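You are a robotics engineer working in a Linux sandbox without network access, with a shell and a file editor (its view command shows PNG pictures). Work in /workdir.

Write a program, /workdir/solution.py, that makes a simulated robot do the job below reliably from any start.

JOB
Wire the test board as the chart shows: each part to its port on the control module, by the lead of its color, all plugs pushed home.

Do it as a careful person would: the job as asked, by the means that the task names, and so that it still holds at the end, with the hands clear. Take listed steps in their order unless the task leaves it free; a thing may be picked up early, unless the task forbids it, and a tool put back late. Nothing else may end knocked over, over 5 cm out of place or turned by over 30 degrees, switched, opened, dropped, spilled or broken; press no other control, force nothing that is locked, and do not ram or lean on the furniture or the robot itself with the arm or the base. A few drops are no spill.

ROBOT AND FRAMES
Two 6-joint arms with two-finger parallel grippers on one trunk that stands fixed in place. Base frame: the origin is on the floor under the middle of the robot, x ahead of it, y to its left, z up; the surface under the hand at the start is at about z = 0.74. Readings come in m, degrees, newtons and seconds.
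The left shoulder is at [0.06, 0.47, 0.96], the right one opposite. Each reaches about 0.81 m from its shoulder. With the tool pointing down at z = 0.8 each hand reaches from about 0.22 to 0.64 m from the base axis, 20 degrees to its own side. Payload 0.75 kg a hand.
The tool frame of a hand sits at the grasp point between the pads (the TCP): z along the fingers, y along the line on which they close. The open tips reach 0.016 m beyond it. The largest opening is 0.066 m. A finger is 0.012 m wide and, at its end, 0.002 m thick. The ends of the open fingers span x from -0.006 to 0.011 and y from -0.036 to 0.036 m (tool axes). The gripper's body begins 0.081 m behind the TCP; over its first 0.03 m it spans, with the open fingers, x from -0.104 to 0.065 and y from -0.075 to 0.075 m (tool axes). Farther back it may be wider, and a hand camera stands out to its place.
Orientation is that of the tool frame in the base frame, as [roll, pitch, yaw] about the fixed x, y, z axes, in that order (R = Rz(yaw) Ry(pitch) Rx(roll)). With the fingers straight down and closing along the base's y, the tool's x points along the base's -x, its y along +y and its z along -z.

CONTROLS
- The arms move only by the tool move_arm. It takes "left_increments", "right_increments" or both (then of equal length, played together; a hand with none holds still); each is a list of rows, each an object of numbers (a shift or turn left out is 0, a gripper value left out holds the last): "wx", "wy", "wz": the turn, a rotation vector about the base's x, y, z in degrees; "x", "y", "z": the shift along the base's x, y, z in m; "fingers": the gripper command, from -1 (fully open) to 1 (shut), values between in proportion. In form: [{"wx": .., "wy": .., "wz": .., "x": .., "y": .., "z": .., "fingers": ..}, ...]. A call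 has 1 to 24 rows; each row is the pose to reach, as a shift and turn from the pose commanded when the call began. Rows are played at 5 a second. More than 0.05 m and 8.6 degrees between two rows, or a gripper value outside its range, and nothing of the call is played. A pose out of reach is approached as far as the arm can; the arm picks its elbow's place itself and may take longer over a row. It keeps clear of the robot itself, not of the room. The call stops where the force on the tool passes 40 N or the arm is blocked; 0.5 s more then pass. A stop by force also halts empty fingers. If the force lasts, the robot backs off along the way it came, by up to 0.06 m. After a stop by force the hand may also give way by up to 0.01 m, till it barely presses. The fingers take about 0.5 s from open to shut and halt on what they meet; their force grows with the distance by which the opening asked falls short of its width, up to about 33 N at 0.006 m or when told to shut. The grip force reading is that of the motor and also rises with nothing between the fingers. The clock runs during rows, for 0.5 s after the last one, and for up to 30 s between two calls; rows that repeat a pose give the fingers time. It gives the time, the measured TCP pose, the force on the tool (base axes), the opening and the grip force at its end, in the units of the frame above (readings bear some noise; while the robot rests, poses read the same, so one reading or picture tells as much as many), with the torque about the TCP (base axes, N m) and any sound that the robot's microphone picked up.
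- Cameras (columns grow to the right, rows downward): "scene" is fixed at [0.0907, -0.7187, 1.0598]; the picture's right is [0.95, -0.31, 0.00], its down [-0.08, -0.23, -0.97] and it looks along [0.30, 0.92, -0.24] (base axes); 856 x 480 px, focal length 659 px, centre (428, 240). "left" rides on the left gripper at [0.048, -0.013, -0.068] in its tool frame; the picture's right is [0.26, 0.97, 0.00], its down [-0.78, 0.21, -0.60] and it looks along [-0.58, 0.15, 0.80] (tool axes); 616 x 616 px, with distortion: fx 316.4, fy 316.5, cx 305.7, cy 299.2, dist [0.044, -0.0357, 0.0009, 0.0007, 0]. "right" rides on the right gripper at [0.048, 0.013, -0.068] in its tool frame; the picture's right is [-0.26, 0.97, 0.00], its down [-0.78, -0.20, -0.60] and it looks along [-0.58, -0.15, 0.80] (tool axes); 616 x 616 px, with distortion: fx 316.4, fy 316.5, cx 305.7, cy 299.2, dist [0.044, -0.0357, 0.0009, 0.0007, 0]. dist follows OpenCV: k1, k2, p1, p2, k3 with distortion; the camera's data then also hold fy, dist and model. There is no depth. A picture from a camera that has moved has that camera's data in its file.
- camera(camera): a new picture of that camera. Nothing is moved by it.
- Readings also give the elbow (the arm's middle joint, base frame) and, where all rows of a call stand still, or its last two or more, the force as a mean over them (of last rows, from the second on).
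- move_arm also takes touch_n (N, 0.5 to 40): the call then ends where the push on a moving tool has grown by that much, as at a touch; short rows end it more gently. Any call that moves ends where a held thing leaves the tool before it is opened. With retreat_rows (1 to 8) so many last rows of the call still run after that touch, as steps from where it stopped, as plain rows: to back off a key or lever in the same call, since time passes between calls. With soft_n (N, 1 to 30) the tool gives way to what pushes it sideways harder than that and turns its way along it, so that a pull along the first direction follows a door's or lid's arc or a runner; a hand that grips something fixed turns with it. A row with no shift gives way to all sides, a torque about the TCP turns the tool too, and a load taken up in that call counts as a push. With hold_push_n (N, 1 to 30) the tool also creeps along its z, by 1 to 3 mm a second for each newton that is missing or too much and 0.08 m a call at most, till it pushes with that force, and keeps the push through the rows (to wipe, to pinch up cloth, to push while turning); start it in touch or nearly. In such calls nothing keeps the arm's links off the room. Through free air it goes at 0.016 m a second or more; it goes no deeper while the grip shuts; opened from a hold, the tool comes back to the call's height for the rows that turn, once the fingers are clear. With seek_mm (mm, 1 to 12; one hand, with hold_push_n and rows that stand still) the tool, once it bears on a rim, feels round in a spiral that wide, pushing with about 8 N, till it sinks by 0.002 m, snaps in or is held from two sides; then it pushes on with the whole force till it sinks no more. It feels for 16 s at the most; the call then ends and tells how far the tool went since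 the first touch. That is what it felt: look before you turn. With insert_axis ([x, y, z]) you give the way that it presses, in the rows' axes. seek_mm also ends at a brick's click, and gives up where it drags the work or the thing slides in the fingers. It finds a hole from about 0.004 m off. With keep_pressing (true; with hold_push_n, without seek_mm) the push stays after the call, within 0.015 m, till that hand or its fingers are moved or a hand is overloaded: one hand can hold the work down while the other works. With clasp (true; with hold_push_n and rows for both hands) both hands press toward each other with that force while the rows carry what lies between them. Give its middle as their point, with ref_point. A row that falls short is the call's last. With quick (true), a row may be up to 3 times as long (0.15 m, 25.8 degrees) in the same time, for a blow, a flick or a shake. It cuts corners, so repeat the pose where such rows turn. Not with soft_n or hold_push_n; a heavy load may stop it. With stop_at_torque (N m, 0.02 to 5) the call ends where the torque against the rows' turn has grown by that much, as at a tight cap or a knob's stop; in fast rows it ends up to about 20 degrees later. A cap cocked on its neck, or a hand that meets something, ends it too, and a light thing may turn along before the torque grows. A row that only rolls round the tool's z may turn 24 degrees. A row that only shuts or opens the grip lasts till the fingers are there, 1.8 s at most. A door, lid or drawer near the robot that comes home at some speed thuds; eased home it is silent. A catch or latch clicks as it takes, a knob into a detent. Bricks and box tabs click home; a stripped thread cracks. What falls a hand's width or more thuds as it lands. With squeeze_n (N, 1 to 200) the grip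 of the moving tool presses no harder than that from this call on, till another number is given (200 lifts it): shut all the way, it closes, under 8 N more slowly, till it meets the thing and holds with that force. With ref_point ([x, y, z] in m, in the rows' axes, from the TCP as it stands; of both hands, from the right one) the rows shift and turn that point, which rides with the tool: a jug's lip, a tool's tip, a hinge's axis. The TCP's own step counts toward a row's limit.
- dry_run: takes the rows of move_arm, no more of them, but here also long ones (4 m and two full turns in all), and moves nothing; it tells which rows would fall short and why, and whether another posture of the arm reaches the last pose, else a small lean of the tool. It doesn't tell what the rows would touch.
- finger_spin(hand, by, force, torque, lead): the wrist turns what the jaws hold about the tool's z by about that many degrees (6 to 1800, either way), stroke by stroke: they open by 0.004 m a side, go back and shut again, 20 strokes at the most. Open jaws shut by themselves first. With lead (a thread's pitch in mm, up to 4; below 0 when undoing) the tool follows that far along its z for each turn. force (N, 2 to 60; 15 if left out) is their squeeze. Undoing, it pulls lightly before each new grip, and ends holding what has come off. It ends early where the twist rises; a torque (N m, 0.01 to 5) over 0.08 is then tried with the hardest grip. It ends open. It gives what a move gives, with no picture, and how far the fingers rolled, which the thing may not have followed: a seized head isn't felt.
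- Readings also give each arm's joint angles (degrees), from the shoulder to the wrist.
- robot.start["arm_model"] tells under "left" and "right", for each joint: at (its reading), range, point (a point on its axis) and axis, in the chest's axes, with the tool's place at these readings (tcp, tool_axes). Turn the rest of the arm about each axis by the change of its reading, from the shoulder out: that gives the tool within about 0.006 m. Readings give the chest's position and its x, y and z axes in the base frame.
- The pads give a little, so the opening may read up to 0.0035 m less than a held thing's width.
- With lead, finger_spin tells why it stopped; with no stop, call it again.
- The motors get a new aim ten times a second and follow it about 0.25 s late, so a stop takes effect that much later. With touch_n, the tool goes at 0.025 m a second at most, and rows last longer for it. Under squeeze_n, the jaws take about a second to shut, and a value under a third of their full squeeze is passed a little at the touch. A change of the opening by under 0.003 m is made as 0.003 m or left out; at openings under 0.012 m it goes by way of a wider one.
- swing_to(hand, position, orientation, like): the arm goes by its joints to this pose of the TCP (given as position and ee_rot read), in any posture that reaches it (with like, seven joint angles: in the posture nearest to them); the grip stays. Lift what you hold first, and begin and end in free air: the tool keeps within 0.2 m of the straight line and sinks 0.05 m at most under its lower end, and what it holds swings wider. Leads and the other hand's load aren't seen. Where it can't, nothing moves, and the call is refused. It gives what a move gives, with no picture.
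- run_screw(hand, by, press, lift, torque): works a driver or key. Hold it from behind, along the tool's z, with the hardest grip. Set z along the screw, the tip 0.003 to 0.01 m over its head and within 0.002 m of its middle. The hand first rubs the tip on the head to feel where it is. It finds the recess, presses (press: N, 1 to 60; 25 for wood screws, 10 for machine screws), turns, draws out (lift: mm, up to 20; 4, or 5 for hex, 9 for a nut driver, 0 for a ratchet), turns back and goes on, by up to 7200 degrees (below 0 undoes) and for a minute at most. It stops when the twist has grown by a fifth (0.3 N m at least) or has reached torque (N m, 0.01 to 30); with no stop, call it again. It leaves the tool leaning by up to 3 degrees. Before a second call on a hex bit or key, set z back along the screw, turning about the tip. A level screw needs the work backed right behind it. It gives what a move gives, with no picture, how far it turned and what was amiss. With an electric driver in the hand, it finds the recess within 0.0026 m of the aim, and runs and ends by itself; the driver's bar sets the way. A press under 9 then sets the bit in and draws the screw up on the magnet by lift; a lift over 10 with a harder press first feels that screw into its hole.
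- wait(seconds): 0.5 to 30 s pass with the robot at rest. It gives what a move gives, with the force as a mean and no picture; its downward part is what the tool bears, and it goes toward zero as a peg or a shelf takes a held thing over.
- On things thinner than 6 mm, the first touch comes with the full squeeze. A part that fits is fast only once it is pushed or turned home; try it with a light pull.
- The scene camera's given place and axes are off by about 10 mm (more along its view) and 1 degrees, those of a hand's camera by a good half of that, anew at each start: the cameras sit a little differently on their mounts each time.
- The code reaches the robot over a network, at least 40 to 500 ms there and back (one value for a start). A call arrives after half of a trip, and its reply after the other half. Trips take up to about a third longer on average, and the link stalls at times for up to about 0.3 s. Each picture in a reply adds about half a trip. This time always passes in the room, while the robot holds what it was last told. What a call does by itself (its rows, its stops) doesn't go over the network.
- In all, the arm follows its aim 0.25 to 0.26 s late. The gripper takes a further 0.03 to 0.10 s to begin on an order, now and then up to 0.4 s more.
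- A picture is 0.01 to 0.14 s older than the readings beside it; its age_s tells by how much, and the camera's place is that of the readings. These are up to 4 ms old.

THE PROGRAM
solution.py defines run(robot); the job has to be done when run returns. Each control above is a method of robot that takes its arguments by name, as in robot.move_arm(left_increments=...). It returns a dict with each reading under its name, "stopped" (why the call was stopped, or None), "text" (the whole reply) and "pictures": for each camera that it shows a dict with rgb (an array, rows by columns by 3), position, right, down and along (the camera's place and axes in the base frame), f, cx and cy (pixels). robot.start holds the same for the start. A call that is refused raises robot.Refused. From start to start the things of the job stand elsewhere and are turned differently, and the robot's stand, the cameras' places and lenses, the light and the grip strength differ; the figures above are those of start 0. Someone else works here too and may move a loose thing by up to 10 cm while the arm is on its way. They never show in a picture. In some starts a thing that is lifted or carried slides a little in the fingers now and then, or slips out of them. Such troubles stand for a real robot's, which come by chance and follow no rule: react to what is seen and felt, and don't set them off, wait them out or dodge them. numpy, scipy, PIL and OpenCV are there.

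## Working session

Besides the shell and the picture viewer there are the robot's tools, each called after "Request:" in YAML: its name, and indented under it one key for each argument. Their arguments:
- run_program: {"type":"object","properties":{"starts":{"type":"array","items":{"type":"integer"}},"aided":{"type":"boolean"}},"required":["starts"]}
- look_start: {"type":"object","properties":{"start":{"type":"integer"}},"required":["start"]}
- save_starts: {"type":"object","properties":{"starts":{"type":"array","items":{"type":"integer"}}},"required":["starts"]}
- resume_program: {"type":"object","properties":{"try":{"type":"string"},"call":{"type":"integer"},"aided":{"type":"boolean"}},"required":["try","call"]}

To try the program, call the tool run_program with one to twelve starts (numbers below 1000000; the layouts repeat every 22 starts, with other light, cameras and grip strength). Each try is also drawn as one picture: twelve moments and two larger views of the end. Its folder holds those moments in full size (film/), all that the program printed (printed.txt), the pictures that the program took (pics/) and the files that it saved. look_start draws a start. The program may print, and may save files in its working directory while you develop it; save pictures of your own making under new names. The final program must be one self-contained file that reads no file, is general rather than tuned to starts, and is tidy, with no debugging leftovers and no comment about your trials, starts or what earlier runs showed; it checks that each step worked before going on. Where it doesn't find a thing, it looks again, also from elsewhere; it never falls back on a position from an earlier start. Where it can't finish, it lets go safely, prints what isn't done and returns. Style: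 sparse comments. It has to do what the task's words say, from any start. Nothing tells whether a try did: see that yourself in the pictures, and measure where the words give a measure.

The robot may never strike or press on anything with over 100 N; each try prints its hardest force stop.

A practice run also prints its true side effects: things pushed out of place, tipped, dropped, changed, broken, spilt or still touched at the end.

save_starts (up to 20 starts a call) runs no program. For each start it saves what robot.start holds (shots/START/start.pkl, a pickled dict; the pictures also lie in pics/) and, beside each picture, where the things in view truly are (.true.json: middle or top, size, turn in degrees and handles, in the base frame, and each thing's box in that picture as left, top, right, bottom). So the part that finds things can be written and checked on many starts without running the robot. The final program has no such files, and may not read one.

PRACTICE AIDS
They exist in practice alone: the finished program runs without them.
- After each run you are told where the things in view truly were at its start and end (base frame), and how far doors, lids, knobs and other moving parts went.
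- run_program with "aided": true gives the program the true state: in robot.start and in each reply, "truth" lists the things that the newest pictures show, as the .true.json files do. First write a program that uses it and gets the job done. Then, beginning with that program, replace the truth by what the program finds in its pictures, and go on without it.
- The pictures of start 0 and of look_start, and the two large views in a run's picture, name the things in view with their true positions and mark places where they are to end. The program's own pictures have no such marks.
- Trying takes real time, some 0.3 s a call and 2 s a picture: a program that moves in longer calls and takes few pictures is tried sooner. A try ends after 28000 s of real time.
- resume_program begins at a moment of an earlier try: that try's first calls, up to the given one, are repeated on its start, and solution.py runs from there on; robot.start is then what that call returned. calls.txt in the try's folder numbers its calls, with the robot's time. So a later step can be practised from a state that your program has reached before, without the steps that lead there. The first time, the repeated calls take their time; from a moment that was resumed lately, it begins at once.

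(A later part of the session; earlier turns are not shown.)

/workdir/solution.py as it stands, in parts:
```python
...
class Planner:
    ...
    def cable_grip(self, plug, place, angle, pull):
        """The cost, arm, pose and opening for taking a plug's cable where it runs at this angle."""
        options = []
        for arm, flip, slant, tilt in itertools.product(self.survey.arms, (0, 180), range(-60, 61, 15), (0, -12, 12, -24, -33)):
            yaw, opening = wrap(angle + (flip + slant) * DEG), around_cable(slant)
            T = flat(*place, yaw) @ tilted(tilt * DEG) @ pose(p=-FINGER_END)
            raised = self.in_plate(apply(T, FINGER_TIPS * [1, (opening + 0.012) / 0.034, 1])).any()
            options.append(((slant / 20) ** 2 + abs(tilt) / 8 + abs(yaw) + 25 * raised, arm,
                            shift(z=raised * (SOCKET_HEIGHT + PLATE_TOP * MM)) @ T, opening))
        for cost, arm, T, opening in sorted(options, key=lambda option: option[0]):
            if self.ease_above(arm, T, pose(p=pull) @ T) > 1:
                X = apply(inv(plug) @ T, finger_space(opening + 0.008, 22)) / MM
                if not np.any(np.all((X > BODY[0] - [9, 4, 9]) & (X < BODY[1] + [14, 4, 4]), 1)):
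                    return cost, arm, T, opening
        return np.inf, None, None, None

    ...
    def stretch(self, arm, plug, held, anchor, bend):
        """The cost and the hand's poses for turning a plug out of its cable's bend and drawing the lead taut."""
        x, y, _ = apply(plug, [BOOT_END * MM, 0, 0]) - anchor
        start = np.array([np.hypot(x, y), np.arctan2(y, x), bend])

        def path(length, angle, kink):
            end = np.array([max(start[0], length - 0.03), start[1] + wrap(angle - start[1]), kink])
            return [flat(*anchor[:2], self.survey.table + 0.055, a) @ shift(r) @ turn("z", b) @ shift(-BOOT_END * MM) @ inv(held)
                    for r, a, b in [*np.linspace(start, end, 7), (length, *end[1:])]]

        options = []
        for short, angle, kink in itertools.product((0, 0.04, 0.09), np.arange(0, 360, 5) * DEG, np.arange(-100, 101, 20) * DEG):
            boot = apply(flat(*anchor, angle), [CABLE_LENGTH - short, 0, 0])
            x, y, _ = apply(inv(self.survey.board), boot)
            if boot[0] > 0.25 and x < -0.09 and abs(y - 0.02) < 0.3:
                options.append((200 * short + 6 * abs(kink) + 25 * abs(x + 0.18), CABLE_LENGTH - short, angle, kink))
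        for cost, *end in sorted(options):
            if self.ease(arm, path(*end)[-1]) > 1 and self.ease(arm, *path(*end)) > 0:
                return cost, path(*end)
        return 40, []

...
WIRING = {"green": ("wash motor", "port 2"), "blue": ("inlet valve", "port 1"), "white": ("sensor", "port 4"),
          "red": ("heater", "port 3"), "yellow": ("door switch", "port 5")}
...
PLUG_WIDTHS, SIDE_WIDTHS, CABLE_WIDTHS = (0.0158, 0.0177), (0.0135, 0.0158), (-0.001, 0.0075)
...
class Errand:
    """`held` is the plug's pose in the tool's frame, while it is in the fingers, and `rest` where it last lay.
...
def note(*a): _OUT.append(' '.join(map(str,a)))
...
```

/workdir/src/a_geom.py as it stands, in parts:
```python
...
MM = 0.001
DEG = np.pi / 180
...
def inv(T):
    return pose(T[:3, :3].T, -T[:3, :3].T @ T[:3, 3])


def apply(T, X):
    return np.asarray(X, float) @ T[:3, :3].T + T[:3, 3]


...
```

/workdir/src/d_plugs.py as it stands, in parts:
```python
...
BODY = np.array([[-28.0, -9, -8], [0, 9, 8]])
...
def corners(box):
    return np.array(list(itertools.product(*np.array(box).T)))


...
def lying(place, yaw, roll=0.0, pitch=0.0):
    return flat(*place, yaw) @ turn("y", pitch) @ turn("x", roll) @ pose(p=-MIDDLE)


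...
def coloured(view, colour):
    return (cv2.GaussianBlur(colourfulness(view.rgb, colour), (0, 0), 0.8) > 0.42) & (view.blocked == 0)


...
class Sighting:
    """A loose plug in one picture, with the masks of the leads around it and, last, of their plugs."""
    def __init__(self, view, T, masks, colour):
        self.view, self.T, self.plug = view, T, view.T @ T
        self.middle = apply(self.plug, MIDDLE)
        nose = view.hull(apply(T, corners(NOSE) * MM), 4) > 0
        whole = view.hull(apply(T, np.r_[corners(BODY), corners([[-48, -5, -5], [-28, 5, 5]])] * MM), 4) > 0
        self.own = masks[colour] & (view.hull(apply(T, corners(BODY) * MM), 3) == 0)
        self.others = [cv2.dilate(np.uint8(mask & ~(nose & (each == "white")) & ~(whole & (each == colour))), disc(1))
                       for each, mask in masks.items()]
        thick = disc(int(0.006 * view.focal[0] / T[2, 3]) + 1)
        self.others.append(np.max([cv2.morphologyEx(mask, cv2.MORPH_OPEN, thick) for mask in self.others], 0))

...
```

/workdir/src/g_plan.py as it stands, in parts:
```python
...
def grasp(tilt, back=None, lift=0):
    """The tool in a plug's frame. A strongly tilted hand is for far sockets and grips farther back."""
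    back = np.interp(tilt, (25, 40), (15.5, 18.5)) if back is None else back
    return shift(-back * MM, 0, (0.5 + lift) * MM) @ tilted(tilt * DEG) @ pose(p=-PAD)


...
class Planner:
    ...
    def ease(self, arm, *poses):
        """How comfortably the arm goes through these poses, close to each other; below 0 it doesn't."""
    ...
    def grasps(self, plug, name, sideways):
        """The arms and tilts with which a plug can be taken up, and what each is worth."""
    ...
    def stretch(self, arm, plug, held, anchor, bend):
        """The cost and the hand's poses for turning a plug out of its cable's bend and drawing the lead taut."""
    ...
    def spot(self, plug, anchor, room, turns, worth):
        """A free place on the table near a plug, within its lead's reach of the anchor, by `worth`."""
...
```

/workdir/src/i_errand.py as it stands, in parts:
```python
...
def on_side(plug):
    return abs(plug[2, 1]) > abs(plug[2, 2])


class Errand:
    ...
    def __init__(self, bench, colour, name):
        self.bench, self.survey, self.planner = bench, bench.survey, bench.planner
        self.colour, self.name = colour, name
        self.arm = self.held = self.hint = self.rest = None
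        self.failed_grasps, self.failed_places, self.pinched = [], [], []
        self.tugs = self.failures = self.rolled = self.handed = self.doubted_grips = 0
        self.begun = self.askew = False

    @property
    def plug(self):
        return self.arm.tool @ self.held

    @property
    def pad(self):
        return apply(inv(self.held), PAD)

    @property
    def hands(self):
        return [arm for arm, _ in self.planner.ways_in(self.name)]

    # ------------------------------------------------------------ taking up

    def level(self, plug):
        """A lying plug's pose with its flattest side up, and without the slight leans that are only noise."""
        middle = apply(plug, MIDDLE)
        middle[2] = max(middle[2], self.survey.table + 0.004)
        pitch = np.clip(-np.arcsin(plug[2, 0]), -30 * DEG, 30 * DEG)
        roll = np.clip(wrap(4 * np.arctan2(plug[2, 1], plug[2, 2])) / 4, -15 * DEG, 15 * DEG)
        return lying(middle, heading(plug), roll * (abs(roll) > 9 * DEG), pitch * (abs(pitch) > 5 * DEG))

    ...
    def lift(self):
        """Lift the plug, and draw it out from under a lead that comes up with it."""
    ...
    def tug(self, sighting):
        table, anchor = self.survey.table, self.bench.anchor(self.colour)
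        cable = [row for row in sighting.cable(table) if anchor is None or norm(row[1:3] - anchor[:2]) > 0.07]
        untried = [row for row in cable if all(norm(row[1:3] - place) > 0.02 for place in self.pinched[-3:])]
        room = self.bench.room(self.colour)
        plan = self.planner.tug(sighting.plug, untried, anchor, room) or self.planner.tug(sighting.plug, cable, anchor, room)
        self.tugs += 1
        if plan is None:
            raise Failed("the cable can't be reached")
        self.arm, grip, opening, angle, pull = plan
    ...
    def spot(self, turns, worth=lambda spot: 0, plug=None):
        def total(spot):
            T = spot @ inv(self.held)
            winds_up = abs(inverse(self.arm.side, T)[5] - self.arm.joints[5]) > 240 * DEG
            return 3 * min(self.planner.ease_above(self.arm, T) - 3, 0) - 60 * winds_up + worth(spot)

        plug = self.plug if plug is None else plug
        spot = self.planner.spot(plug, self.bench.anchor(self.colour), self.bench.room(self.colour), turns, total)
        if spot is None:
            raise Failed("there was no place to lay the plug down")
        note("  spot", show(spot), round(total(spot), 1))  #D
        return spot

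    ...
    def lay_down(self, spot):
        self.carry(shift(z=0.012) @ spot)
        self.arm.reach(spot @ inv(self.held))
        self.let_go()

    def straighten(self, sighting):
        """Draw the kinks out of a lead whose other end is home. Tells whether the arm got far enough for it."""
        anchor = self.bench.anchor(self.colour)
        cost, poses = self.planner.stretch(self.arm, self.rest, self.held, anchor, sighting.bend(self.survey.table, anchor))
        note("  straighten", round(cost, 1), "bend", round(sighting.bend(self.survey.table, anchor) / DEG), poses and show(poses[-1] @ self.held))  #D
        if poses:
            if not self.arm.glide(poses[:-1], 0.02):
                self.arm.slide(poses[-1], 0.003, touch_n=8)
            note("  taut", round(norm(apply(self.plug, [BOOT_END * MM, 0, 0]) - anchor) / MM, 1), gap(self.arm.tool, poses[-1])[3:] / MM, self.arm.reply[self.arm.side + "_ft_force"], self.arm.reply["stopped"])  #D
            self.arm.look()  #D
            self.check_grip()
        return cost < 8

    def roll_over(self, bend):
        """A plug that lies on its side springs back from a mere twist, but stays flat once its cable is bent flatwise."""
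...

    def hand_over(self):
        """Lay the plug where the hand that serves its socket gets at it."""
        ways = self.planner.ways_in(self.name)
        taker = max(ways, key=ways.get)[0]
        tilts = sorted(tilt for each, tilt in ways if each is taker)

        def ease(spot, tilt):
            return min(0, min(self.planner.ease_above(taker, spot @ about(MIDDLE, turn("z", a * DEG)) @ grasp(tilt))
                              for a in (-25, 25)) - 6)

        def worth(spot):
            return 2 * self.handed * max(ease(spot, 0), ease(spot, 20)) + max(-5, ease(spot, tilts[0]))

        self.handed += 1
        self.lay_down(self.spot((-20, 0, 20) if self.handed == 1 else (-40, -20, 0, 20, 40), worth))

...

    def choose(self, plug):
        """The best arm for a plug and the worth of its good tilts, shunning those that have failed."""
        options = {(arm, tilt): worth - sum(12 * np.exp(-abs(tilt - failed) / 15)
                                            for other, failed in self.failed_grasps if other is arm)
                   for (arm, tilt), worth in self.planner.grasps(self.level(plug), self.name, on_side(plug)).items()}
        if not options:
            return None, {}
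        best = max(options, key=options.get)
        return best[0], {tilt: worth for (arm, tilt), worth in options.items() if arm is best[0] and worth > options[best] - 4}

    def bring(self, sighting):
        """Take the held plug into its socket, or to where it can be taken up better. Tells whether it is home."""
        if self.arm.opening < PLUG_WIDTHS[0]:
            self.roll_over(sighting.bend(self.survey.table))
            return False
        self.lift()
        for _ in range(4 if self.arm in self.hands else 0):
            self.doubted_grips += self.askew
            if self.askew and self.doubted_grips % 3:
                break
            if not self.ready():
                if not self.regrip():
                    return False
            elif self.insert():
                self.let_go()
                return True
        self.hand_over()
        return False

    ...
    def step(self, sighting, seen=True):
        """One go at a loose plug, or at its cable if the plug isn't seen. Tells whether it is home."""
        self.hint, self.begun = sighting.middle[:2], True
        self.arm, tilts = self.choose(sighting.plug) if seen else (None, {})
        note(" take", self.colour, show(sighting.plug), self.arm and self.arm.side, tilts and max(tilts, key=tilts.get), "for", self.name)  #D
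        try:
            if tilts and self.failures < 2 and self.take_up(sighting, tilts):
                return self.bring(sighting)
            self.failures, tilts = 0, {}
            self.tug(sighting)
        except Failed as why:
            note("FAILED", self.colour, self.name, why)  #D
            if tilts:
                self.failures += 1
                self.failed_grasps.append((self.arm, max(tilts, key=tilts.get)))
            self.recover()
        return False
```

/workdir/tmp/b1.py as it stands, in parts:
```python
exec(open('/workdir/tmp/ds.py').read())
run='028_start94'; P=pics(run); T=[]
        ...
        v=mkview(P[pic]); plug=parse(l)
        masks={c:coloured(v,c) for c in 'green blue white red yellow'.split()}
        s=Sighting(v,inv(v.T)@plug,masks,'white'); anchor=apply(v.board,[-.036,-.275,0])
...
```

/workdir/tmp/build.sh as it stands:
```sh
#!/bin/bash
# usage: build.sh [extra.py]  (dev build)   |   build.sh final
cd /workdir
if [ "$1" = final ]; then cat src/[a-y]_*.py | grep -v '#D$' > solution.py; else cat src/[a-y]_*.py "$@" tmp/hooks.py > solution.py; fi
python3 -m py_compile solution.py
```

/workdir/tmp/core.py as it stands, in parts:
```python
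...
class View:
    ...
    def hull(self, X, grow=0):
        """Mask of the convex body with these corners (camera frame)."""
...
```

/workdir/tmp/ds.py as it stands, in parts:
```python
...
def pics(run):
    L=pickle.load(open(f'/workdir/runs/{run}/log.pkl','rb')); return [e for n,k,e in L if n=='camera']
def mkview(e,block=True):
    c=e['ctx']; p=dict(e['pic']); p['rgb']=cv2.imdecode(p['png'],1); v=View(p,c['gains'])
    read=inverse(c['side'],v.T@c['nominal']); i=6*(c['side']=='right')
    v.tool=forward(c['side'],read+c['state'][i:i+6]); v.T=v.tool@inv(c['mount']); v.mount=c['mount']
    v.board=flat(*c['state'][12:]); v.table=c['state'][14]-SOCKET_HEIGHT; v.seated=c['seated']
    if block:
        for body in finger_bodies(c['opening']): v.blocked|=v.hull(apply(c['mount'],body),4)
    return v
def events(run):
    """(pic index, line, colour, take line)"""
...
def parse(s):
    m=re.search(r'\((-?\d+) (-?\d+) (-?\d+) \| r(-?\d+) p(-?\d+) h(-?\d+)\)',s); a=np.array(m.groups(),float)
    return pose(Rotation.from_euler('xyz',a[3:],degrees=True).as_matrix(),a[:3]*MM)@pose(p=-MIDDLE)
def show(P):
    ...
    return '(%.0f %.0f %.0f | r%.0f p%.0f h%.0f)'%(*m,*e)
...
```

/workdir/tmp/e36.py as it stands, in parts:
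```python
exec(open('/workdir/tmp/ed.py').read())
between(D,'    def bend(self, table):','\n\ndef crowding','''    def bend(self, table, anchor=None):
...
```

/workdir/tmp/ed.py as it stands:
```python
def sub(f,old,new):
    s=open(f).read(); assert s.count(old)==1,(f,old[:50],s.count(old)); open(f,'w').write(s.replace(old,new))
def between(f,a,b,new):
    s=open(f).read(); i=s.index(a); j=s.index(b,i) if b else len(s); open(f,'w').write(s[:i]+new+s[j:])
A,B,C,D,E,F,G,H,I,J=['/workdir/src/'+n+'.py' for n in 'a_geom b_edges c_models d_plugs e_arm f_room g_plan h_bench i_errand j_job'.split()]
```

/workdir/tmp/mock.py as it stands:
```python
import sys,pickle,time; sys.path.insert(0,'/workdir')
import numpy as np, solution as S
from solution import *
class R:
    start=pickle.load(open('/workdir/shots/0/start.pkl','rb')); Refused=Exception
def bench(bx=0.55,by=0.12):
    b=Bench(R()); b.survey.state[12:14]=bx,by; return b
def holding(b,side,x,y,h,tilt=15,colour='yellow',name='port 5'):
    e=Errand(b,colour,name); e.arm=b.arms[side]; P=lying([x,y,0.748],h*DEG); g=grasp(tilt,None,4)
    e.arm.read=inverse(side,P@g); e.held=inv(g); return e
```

View /workdir/tmp/v.png

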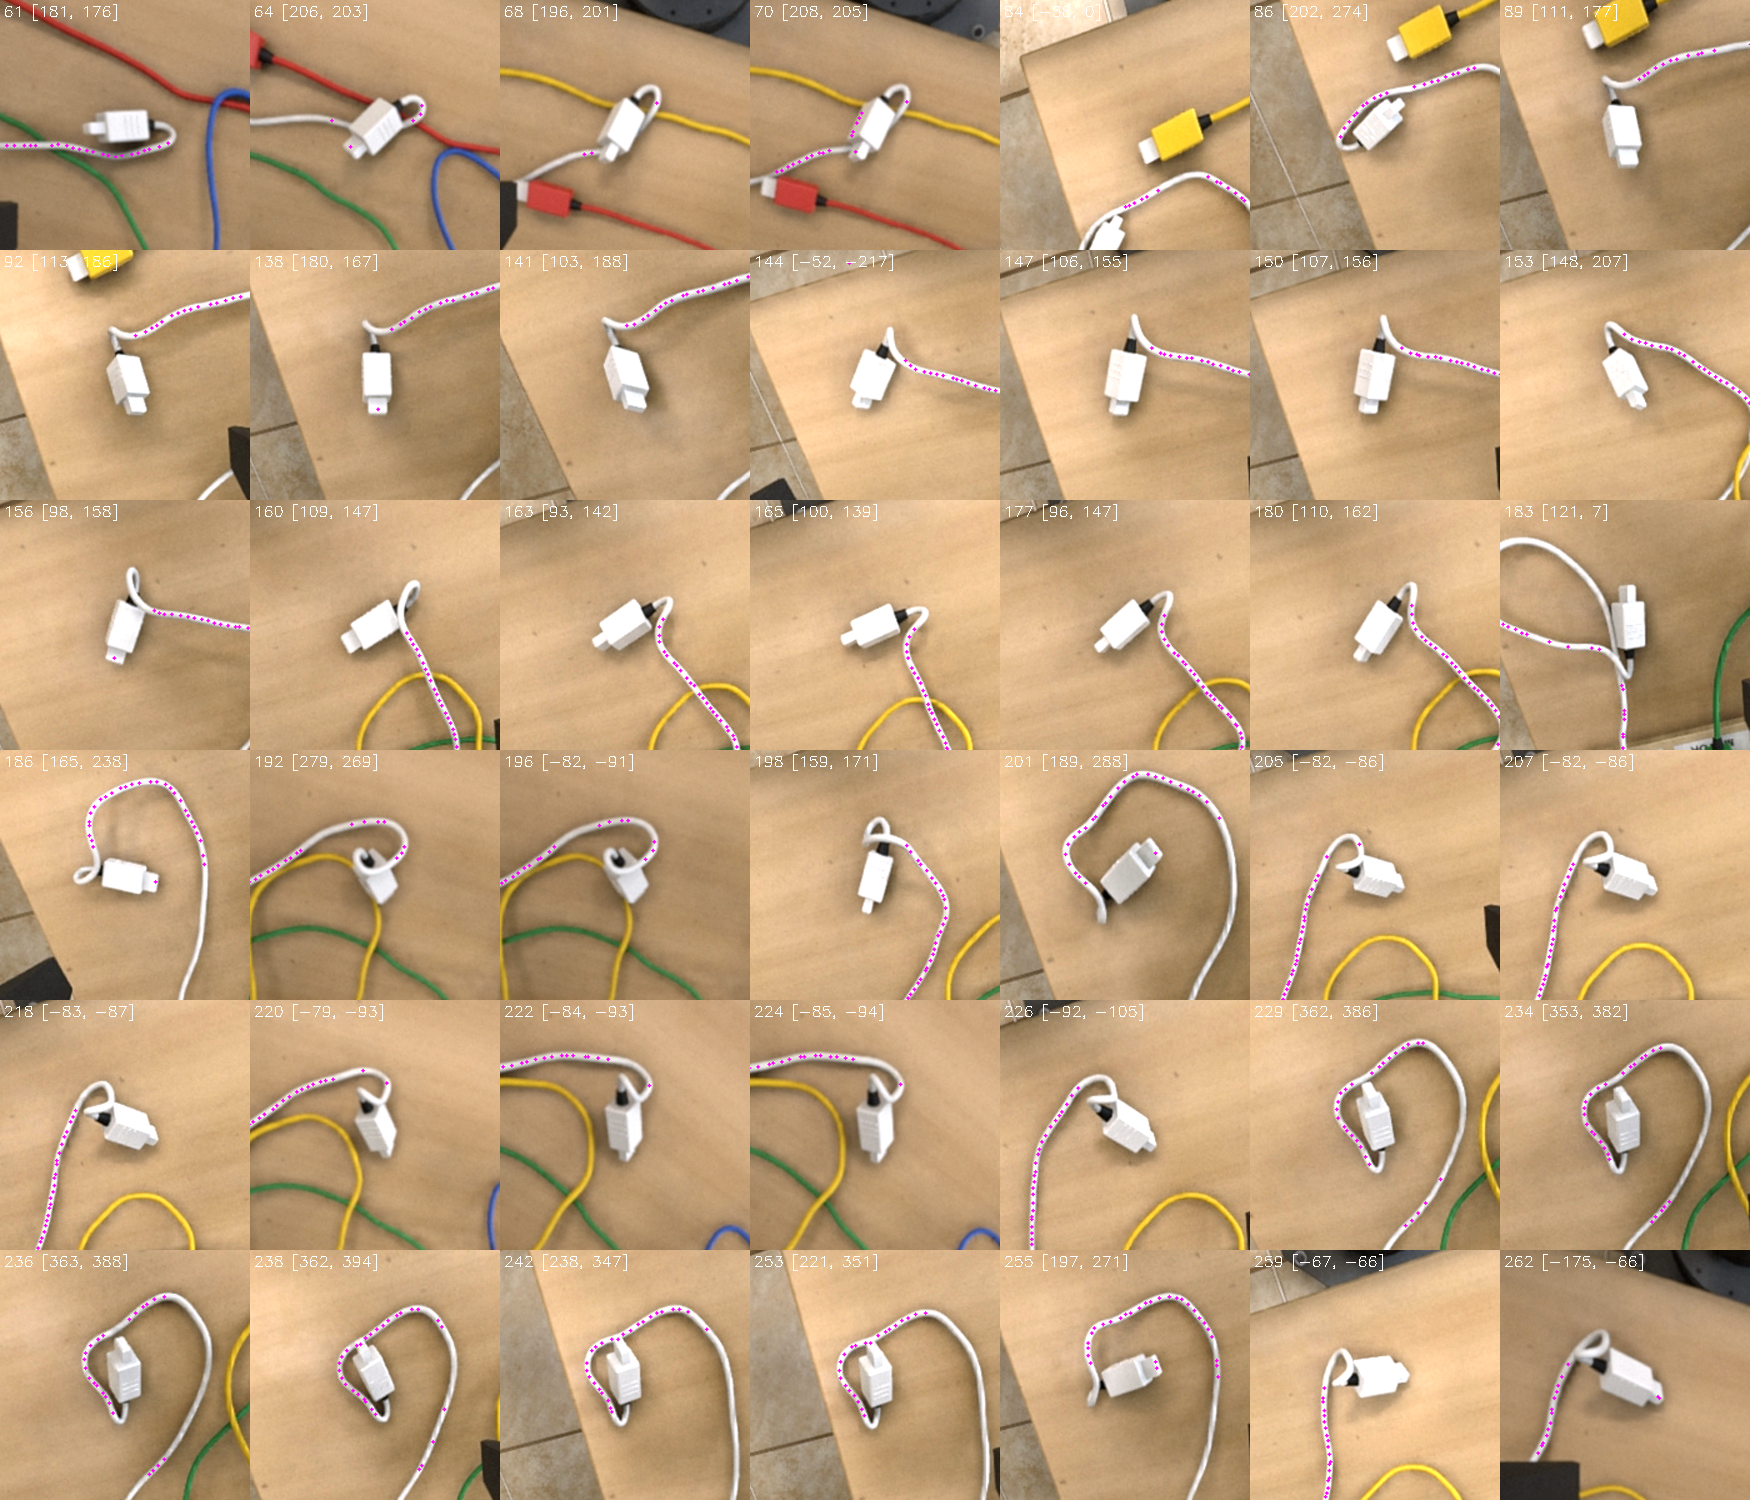

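```bash
cd /workdir && cat > tmp/e37.py <<'E'
exec(open('/workdir/tmp/ed.py').read())
sub(D,"self.own = masks[colour] & (view.hull(apply(T, corners(BODY) * MM), 3) == 0)","self.own = masks[colour] & ~nose & (view.hull(apply(T, corners(BODY) * MM), 3) == 0)")
sub(I,'''        self.tugs = self.failures = self.rolled = self.handed = self.doubted_grips = 0''','''        self.tugs = self.failures = self.stretches = self.rolled = self.handed = self.doubted_grips = 0''')
sub(I,'''    @property
    def hands(self):''','''    @property
    def anchor(self):
        return self.bench.anchor(self.colour)

    @property
    def hands(self):''')
s=open(I).read()
s=s.replace("        anchor = self.bench.anchor(self.colour)\n        cost, poses = self.planner.stretch(self.arm, self.rest, self.held, anchor, sighting.bend(self.survey.table, anchor))",
"        anchor = self.anchor\n        cost, poses = self.planner.stretch(self.arm, self.rest, self.held, anchor, sighting.bend(self.survey.table, anchor))")
s=s.replace("table, anchor = self.survey.table, self.bench.anchor(self.colour)","table, anchor = self.survey.table, self.anchor")
s=s.replace("self.planner.spot(plug, self.bench.anchor(self.colour),","self.planner.spot(plug, self.anchor,")
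open(I,'w').write(s)
between(I,'    def choose(self, plug):','        if not options:','''    def choose(self, sighting):
        """The best arm for a plug and the worth of its good tilts, shunning those that have failed."""
        plug, sideways = self.level(sighting.plug), on_side(sighting.plug)
        costs = dict.fromkeys(self.survey.arms, 0)
        if sideways and self.anchor is not None:
            bend = sighting.bend(self.survey.table, self.anchor)
            costs = {arm: self.planner.stretch(arm, plug, inv(grasp(15)), self.anchor, bend)[0] for arm in costs}
        options = {(arm, tilt): worth - costs[arm] - sum(12 * np.exp(-abs(tilt - failed) / 15)
                                                         for other, failed in self.failed_grasps if other is arm)
                   for (arm, tilt), worth in self.planner.grasps(plug, self.name, sideways).items()}
''')
sub(I,"self.choose(sighting.plug) if seen","self.choose(sighting) if seen")
sub(I,'''            self.roll_over(sighting.bend(self.survey.table))
            return False
        self.lift()
''','''            self.lay_flat(sighting)
            return False
        self.lift()
        if self.anchor is not None and abs(sighting.bend(self.survey.table)) > 150 * DEG:
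            self.straighten(sighting)
''')
sub(I,'''    def hand_over(self):''','''    def lay_flat(self, sighting):
        """Mostly it is a kink that holds a plug on its side."""
        if self.anchor is None or self.stretches >= 2:
            self.stretches = 0
            self.roll_over(sighting.bend(self.survey.table))
        else:
            self.stretches += 1 if self.straighten(sighting) else 0.5
            self.lay_down(self.spot((0,)))

    def hand_over(self):''')
E
python3 tmp/e37.py && tmp/build.sh && cat > tmp/b2.py <<'E'
exec(open('/workdir/tmp/ds.py').read())
import sys
for run in sys.argv[1:]:
  P=pics(run); out=[]
  for pic,l,take in events(run):
    if l.startswith('take') and 'port' in l:
        v=mkview(P[pic]); plug=parse(l); col=l.split()[1]
        masks={c:coloured(v,c) for c in 'green blue white red yellow'.split()}
        s=Sighting(v,inv(v.T)@plug,masks,col); anchor=apply(v.board,[-.036,dict(green=-.21,blue=.145,white=-.275,red=.225,yellow=-.145)[col],0])
        out.append(col[0]+str([round(s.bend(v.table,a)/DEG) for a in (None,anchor)]).replace(' ',''))
  print(run,*out)
E
python3 tmp/b2.py $(cd runs; ls -d 028_start{100,101,105,106,107,91,92,95,96,99} 026_start{66,67,75,82,84})
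cat > tmp/m2.py <<'E'
from mock import *
for bx,by in ((0.5,0.07),(0.55,0.02),(0.55,0.17)):
  for name,col,x,y,h,bend in (('sensor','white',.396,.073-.07+by,-72,180),('sensor','white',.35,-.2-.07+by,0,180),('sensor','white',.35,-.2-.07+by,115,274),('heater','red',.33,by,-90,0),('heater','red',.33,by+.05,130,-140),('inlet valve','blue',.33,by-.05,50,140),('door switch','yellow',.3,by+.05,-30,-140)):
    b=bench(bx,by); b.seated[name]=col; o=[]
    for side in ('left','right'):
        P=lying([x,y,.748],h*DEG); t=time.time()
        if b.planner.ease(b.arms[side],P@grasp(15))<0: o.append('-'); continue
        c,poses=b.planner.stretch(b.arms[side],P,inv(grasp(15)),b.anchor(col),bend*DEG)
        o.append(f'{side} {c:.1f} {poses and show(poses[-1]@inv(grasp(15)))} {time.time()-t:.1f}s')
    print(bx,by,name,x,round(y,2),h,bend,*o)
E
cd tmp && python3 m2.py
```

```text
026_start66 g[0,-17] b[5,24] b[2,18] w[-3,-29] r[8,26] y[-16,-37] y[0,-26]
026_start67 g[-8,-32] b[7,25] w[-6,-27] r[7,24] y[-5,-20]
026_start75 g[-5,-35] g[-11,-57] b[3,25] b[0,29] w[-11,-30] r[6,18] y[-3,1]
026_start82 g[-14,-40] g[-10,-37] b[7,25] w[-10,-20] w[3,-18] r[9,30] y[-6,-22]
026_start84 g[-7,-28] b[-5,18] b[5,33] b[-32,-4] b[-9,31] w[-5,-19] r[8,28] y[-9,-27] y[-34,-88] y[-21,-162]
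028_start100 g[-7,-31] b[-14,15] w[-7,-23] r[5,22] y[-5,-19]
028_start101 g[-5,-29] b[6,27] b[-2,28] w[-8,-24] r[5,22] y[-12,-41]
028_start105 g[-9,-28] g[-7,-27] b[5,30] b[3,44] w[-8,-26] w[-14,-46] r[7,22] y[-5,-18]
028_start106 g[-7,-27] b[7,28] b[13,45] w[-7,-25] r[9,31] y[-12,-32] y[-35,-93]
028_start107 g[-7,-29] b[3,36] b[6,-5] b[14,-21] b[11,26] b[18,-2] w[-13,-38] r[5,24] y[-7,-22] y[-22,-69]
028_start91 g[-4,-21] b[6,30] b[4,65] w[-6,-22] r[9,28] y[-5,-19] y[-17,-67]
028_start92 g[-4,-28] b[9,32] b[4,47] w[-7,-22] r[6,23] y[-5,-20] y[-25,-85]
028_start95 g[-5,-57] b[5,25] w[-8,-24] r[8,28] y[-8,-25]
028_start96 g[-8,-30] b[2,28] b[2,-16] w[-7,-27] r[6,25] y[-4,-17] y[-22,-68]
028_start99 g[-7,-28] b[-11,19] b[-1,33] w[-8,-25] r[6,24] y[-15,-39] y[5,-14]
0.5 0.07 sensor 0.396 0.07 -72 180 left 2.9 (269 117 795 | r0 p0 h140) 0.2s -
0.5 0.07 sensor 0.35 -0.2 0 180 - right 40.0 [] 0.5s
0.5 0.07 sensor 0.35 -0.2 115 274 - right 40.0 [] 0.7s
0.5 0.07 heater 0.33 0.07 -90 0 left 0.2 (304 -48 795 | r0 p0 h-115) 0.1s -
0.5 0.07 heater 0.33 0.12 130 -140 - -
0.5 0.07 inlet valve 0.33 0.02 50 140 left 1.5 (247 -95 795 | r0 p0 h-125) 0.2s right 0.6 (335 -140 795 | r0 p0 h-110) 0.2s
0.5 0.07 door switch 0.3 0.12 -30 -140 left 0.2 (304 268 795 | r0 p0 h115) 0.2s -
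0.55 0.02 sensor 0.396 0.02 -72 180 left 2.1 (271 35 795 | r0 p0 h130) 0.3s -
0.55 0.02 sensor 0.35 -0.25 0 180 - right 30.6 (276 -143 795 | r0 p0 h-110) 1.3s
0.55 0.02 sensor 0.35 -0.25 115 274 - right 30.6 (276 -143 795 | r0 p0 h-110) 1.3s
0.55 0.02 heater 0.33 0.02 -90 0 left 1.5 (297 -65 795 | r0 p0 h-125) 0.1s -
0.55 0.02 heater 0.33 0.07 130 -140 - -
0.55 0.02 inlet valve 0.33 -0.03 50 140 - right 0.2 (354 -178 795 | r0 p0 h-115) 0.1s
0.55 0.02 door switch 0.3 0.07 -30 -140 left 0.2 (354 218 795 | r0 p0 h115) 0.1s -
0.55 0.17 sensor 0.396 0.17 -72 180 left 2.7 (247 162 795 | r0 p0 h135) 0.2s -
0.55 0.17 sensor 0.35 -0.1 0 180 - right 31.1 (260 -36 795 | r0 p0 h-100) 0.4s
0.55 0.17 sensor 0.35 -0.1 115 274 - right 31.1 (260 -36 795 | r0 p0 h-100) 0.4s
0.55 0.17 heater 0.33 0.17 -90 0 left 0.2 (354 52 795 | r0 p0 h-115) 0.1s -
0.55 0.17 heater 0.33 0.22 130 -140 - -
0.55 0.17 inlet valve 0.33 0.12 50 140 left 0.2 (354 -28 795 | r0 p0 h-115) 0.1s -
0.55 0.17 door switch 0.3 0.22 -30 -140 left 0.2 (354 368 795 | r0 p0 h115) 0.1s -
```

```bash
cd /workdir && cat > tmp/e38.py <<'E'
exec(open('/workdir/tmp/ed.py').read())
sub(G,'''        options = []
        for short, angle, kink in itertools.product((0, 0.04, 0.09), np.arange(0, 360, 5) * DEG, np.arange(-100, 101, 20) * DEG):
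''','''        options, kinks = [], [*np.arange(-100, 101, 20) * DEG, 0.7 * bend, bend]
        for short, angle, kink in itertools.product((0, 0.04, 0.09), np.arange(0, 360, 5) * DEG, kinks):
''')
sub(G,"if boot[0] > 0.25 and x < -0.09 and abs(y - 0.02) < 0.3:","if boot[0] > 0.25 and x < -0.09 and abs(y - 0.02) < 0.3 and (short or abs(kink) < 90 * DEG):")
sub(G,"        return 40, []","        return 50, []")
sub(I,"> 150 * DEG:\n            self.straighten","> 140 * DEG:\n            self.straighten")
E
python3 tmp/e38.py
cat > tmp/kinktest.py <<'E'

_bring=Errand.bring
def bring(self,sighting):
    self.flips=getattr(self,'flips',0)
    want=1+(list(WIRING).index(self.colour)+int(self.survey.state[13]*1e4))%2
    side=self.arm.opening<PLUG_WIDTHS[0]
    if self.anchor is not None and self.flips<want and (side or not self.flips):
        self.flips+=1; note('  PROVOKE',self.flips)
        bend=sighting.bend(self.survey.table)
        self.roll_over(-0.5*np.sign(bend) if self.flips==2 else bend); return False
    if self.flips: self.flips=9
    return _bring(self,sighting)
Errand.bring=bring
PATIENCE=3000
E
tmp/build.sh tmp/kinktest.py && (cd tmp && python3 m2.py | grep sensor); cat tmp/sum.py
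```

```text
0.5 0.07 sensor 0.396 0.07 -72 180 left 2.9 (269 117 795 | r0 p0 h140) 0.2s -
0.5 0.07 sensor 0.35 -0.2 0 180 - right 28.3 (275 20 795 | r0 p0 h-50) 0.6s
0.5 0.07 sensor 0.35 -0.2 115 274 - right 29.6 (278 23 795 | r0 p0 h-38) 0.9s
0.55 0.02 sensor 0.396 0.02 -72 180 left 2.1 (271 35 795 | r0 p0 h130) 0.1s -
0.55 0.02 sensor 0.35 -0.25 0 180 - right 22.1 (326 -17 795 | r0 p0 h-109) 0.5s
0.55 0.02 sensor 0.35 -0.25 115 274 - right 29.0 (349 -11 795 | r0 p0 h-43) 0.7s
0.55 0.17 sensor 0.396 0.17 -72 180 left 2.7 (247 162 795 | r0 p0 h135) 0.1s -
0.55 0.17 sensor 0.35 -0.1 0 180 - right 31.1 (260 -36 795 | r0 p0 h-100) 0.6s
0.55 0.17 sensor 0.35 -0.1 115 274 - right 31.1 (260 -36 795 | r0 p0 h-100) 0.8s
import sys,re,glob
for d in sys.argv[1:]:
  for f in sorted(glob.glob(f'/workdir/runs/{d}*/trace.txt')):
    out=[]; n=0
    for l in open(f):
        s=l.strip(); m=re.match(r'\[call (\d+)',s)
        if m: n=m[1]
        if s.startswith('take'):
            p=s.split(')')[1].split(); out.append(f'{n}:{s.split()[1][0]}{p[0][0]}{p[1]}')
        elif s.startswith('tug'): out.append('TUG')
        elif s.startswith('retilt'): out.append('RT%s>%s'%tuple(s.split()[1:3]))
        elif s.startswith('spot'): out.append('sp')
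        elif s.startswith('roll '): out.append('ROLL')
        elif s.startswith('draped') and int(s.split()[1])>200: out.append('DRAPED')
        elif s.startswith('FAILED'): out.append('FAIL(%s)'%' '.join(s.split()[-3:]))
        elif s.startswith('SEATED'): out.append('|')
        elif s.startswith('DOUBTED') and s!='DOUBTED []': out.append(s)
        elif m and ('pop' in s or 'thud' in s or 'stopped' in s or 'left the' in s): out.append('<%s %s>'%(n,re.sub(r'\[call \d+\] ','',s)[:40]))
        elif 'Traceback' in s: out.append('CRASH')
    print(f.split('/')[-2],' '.join(out))
```

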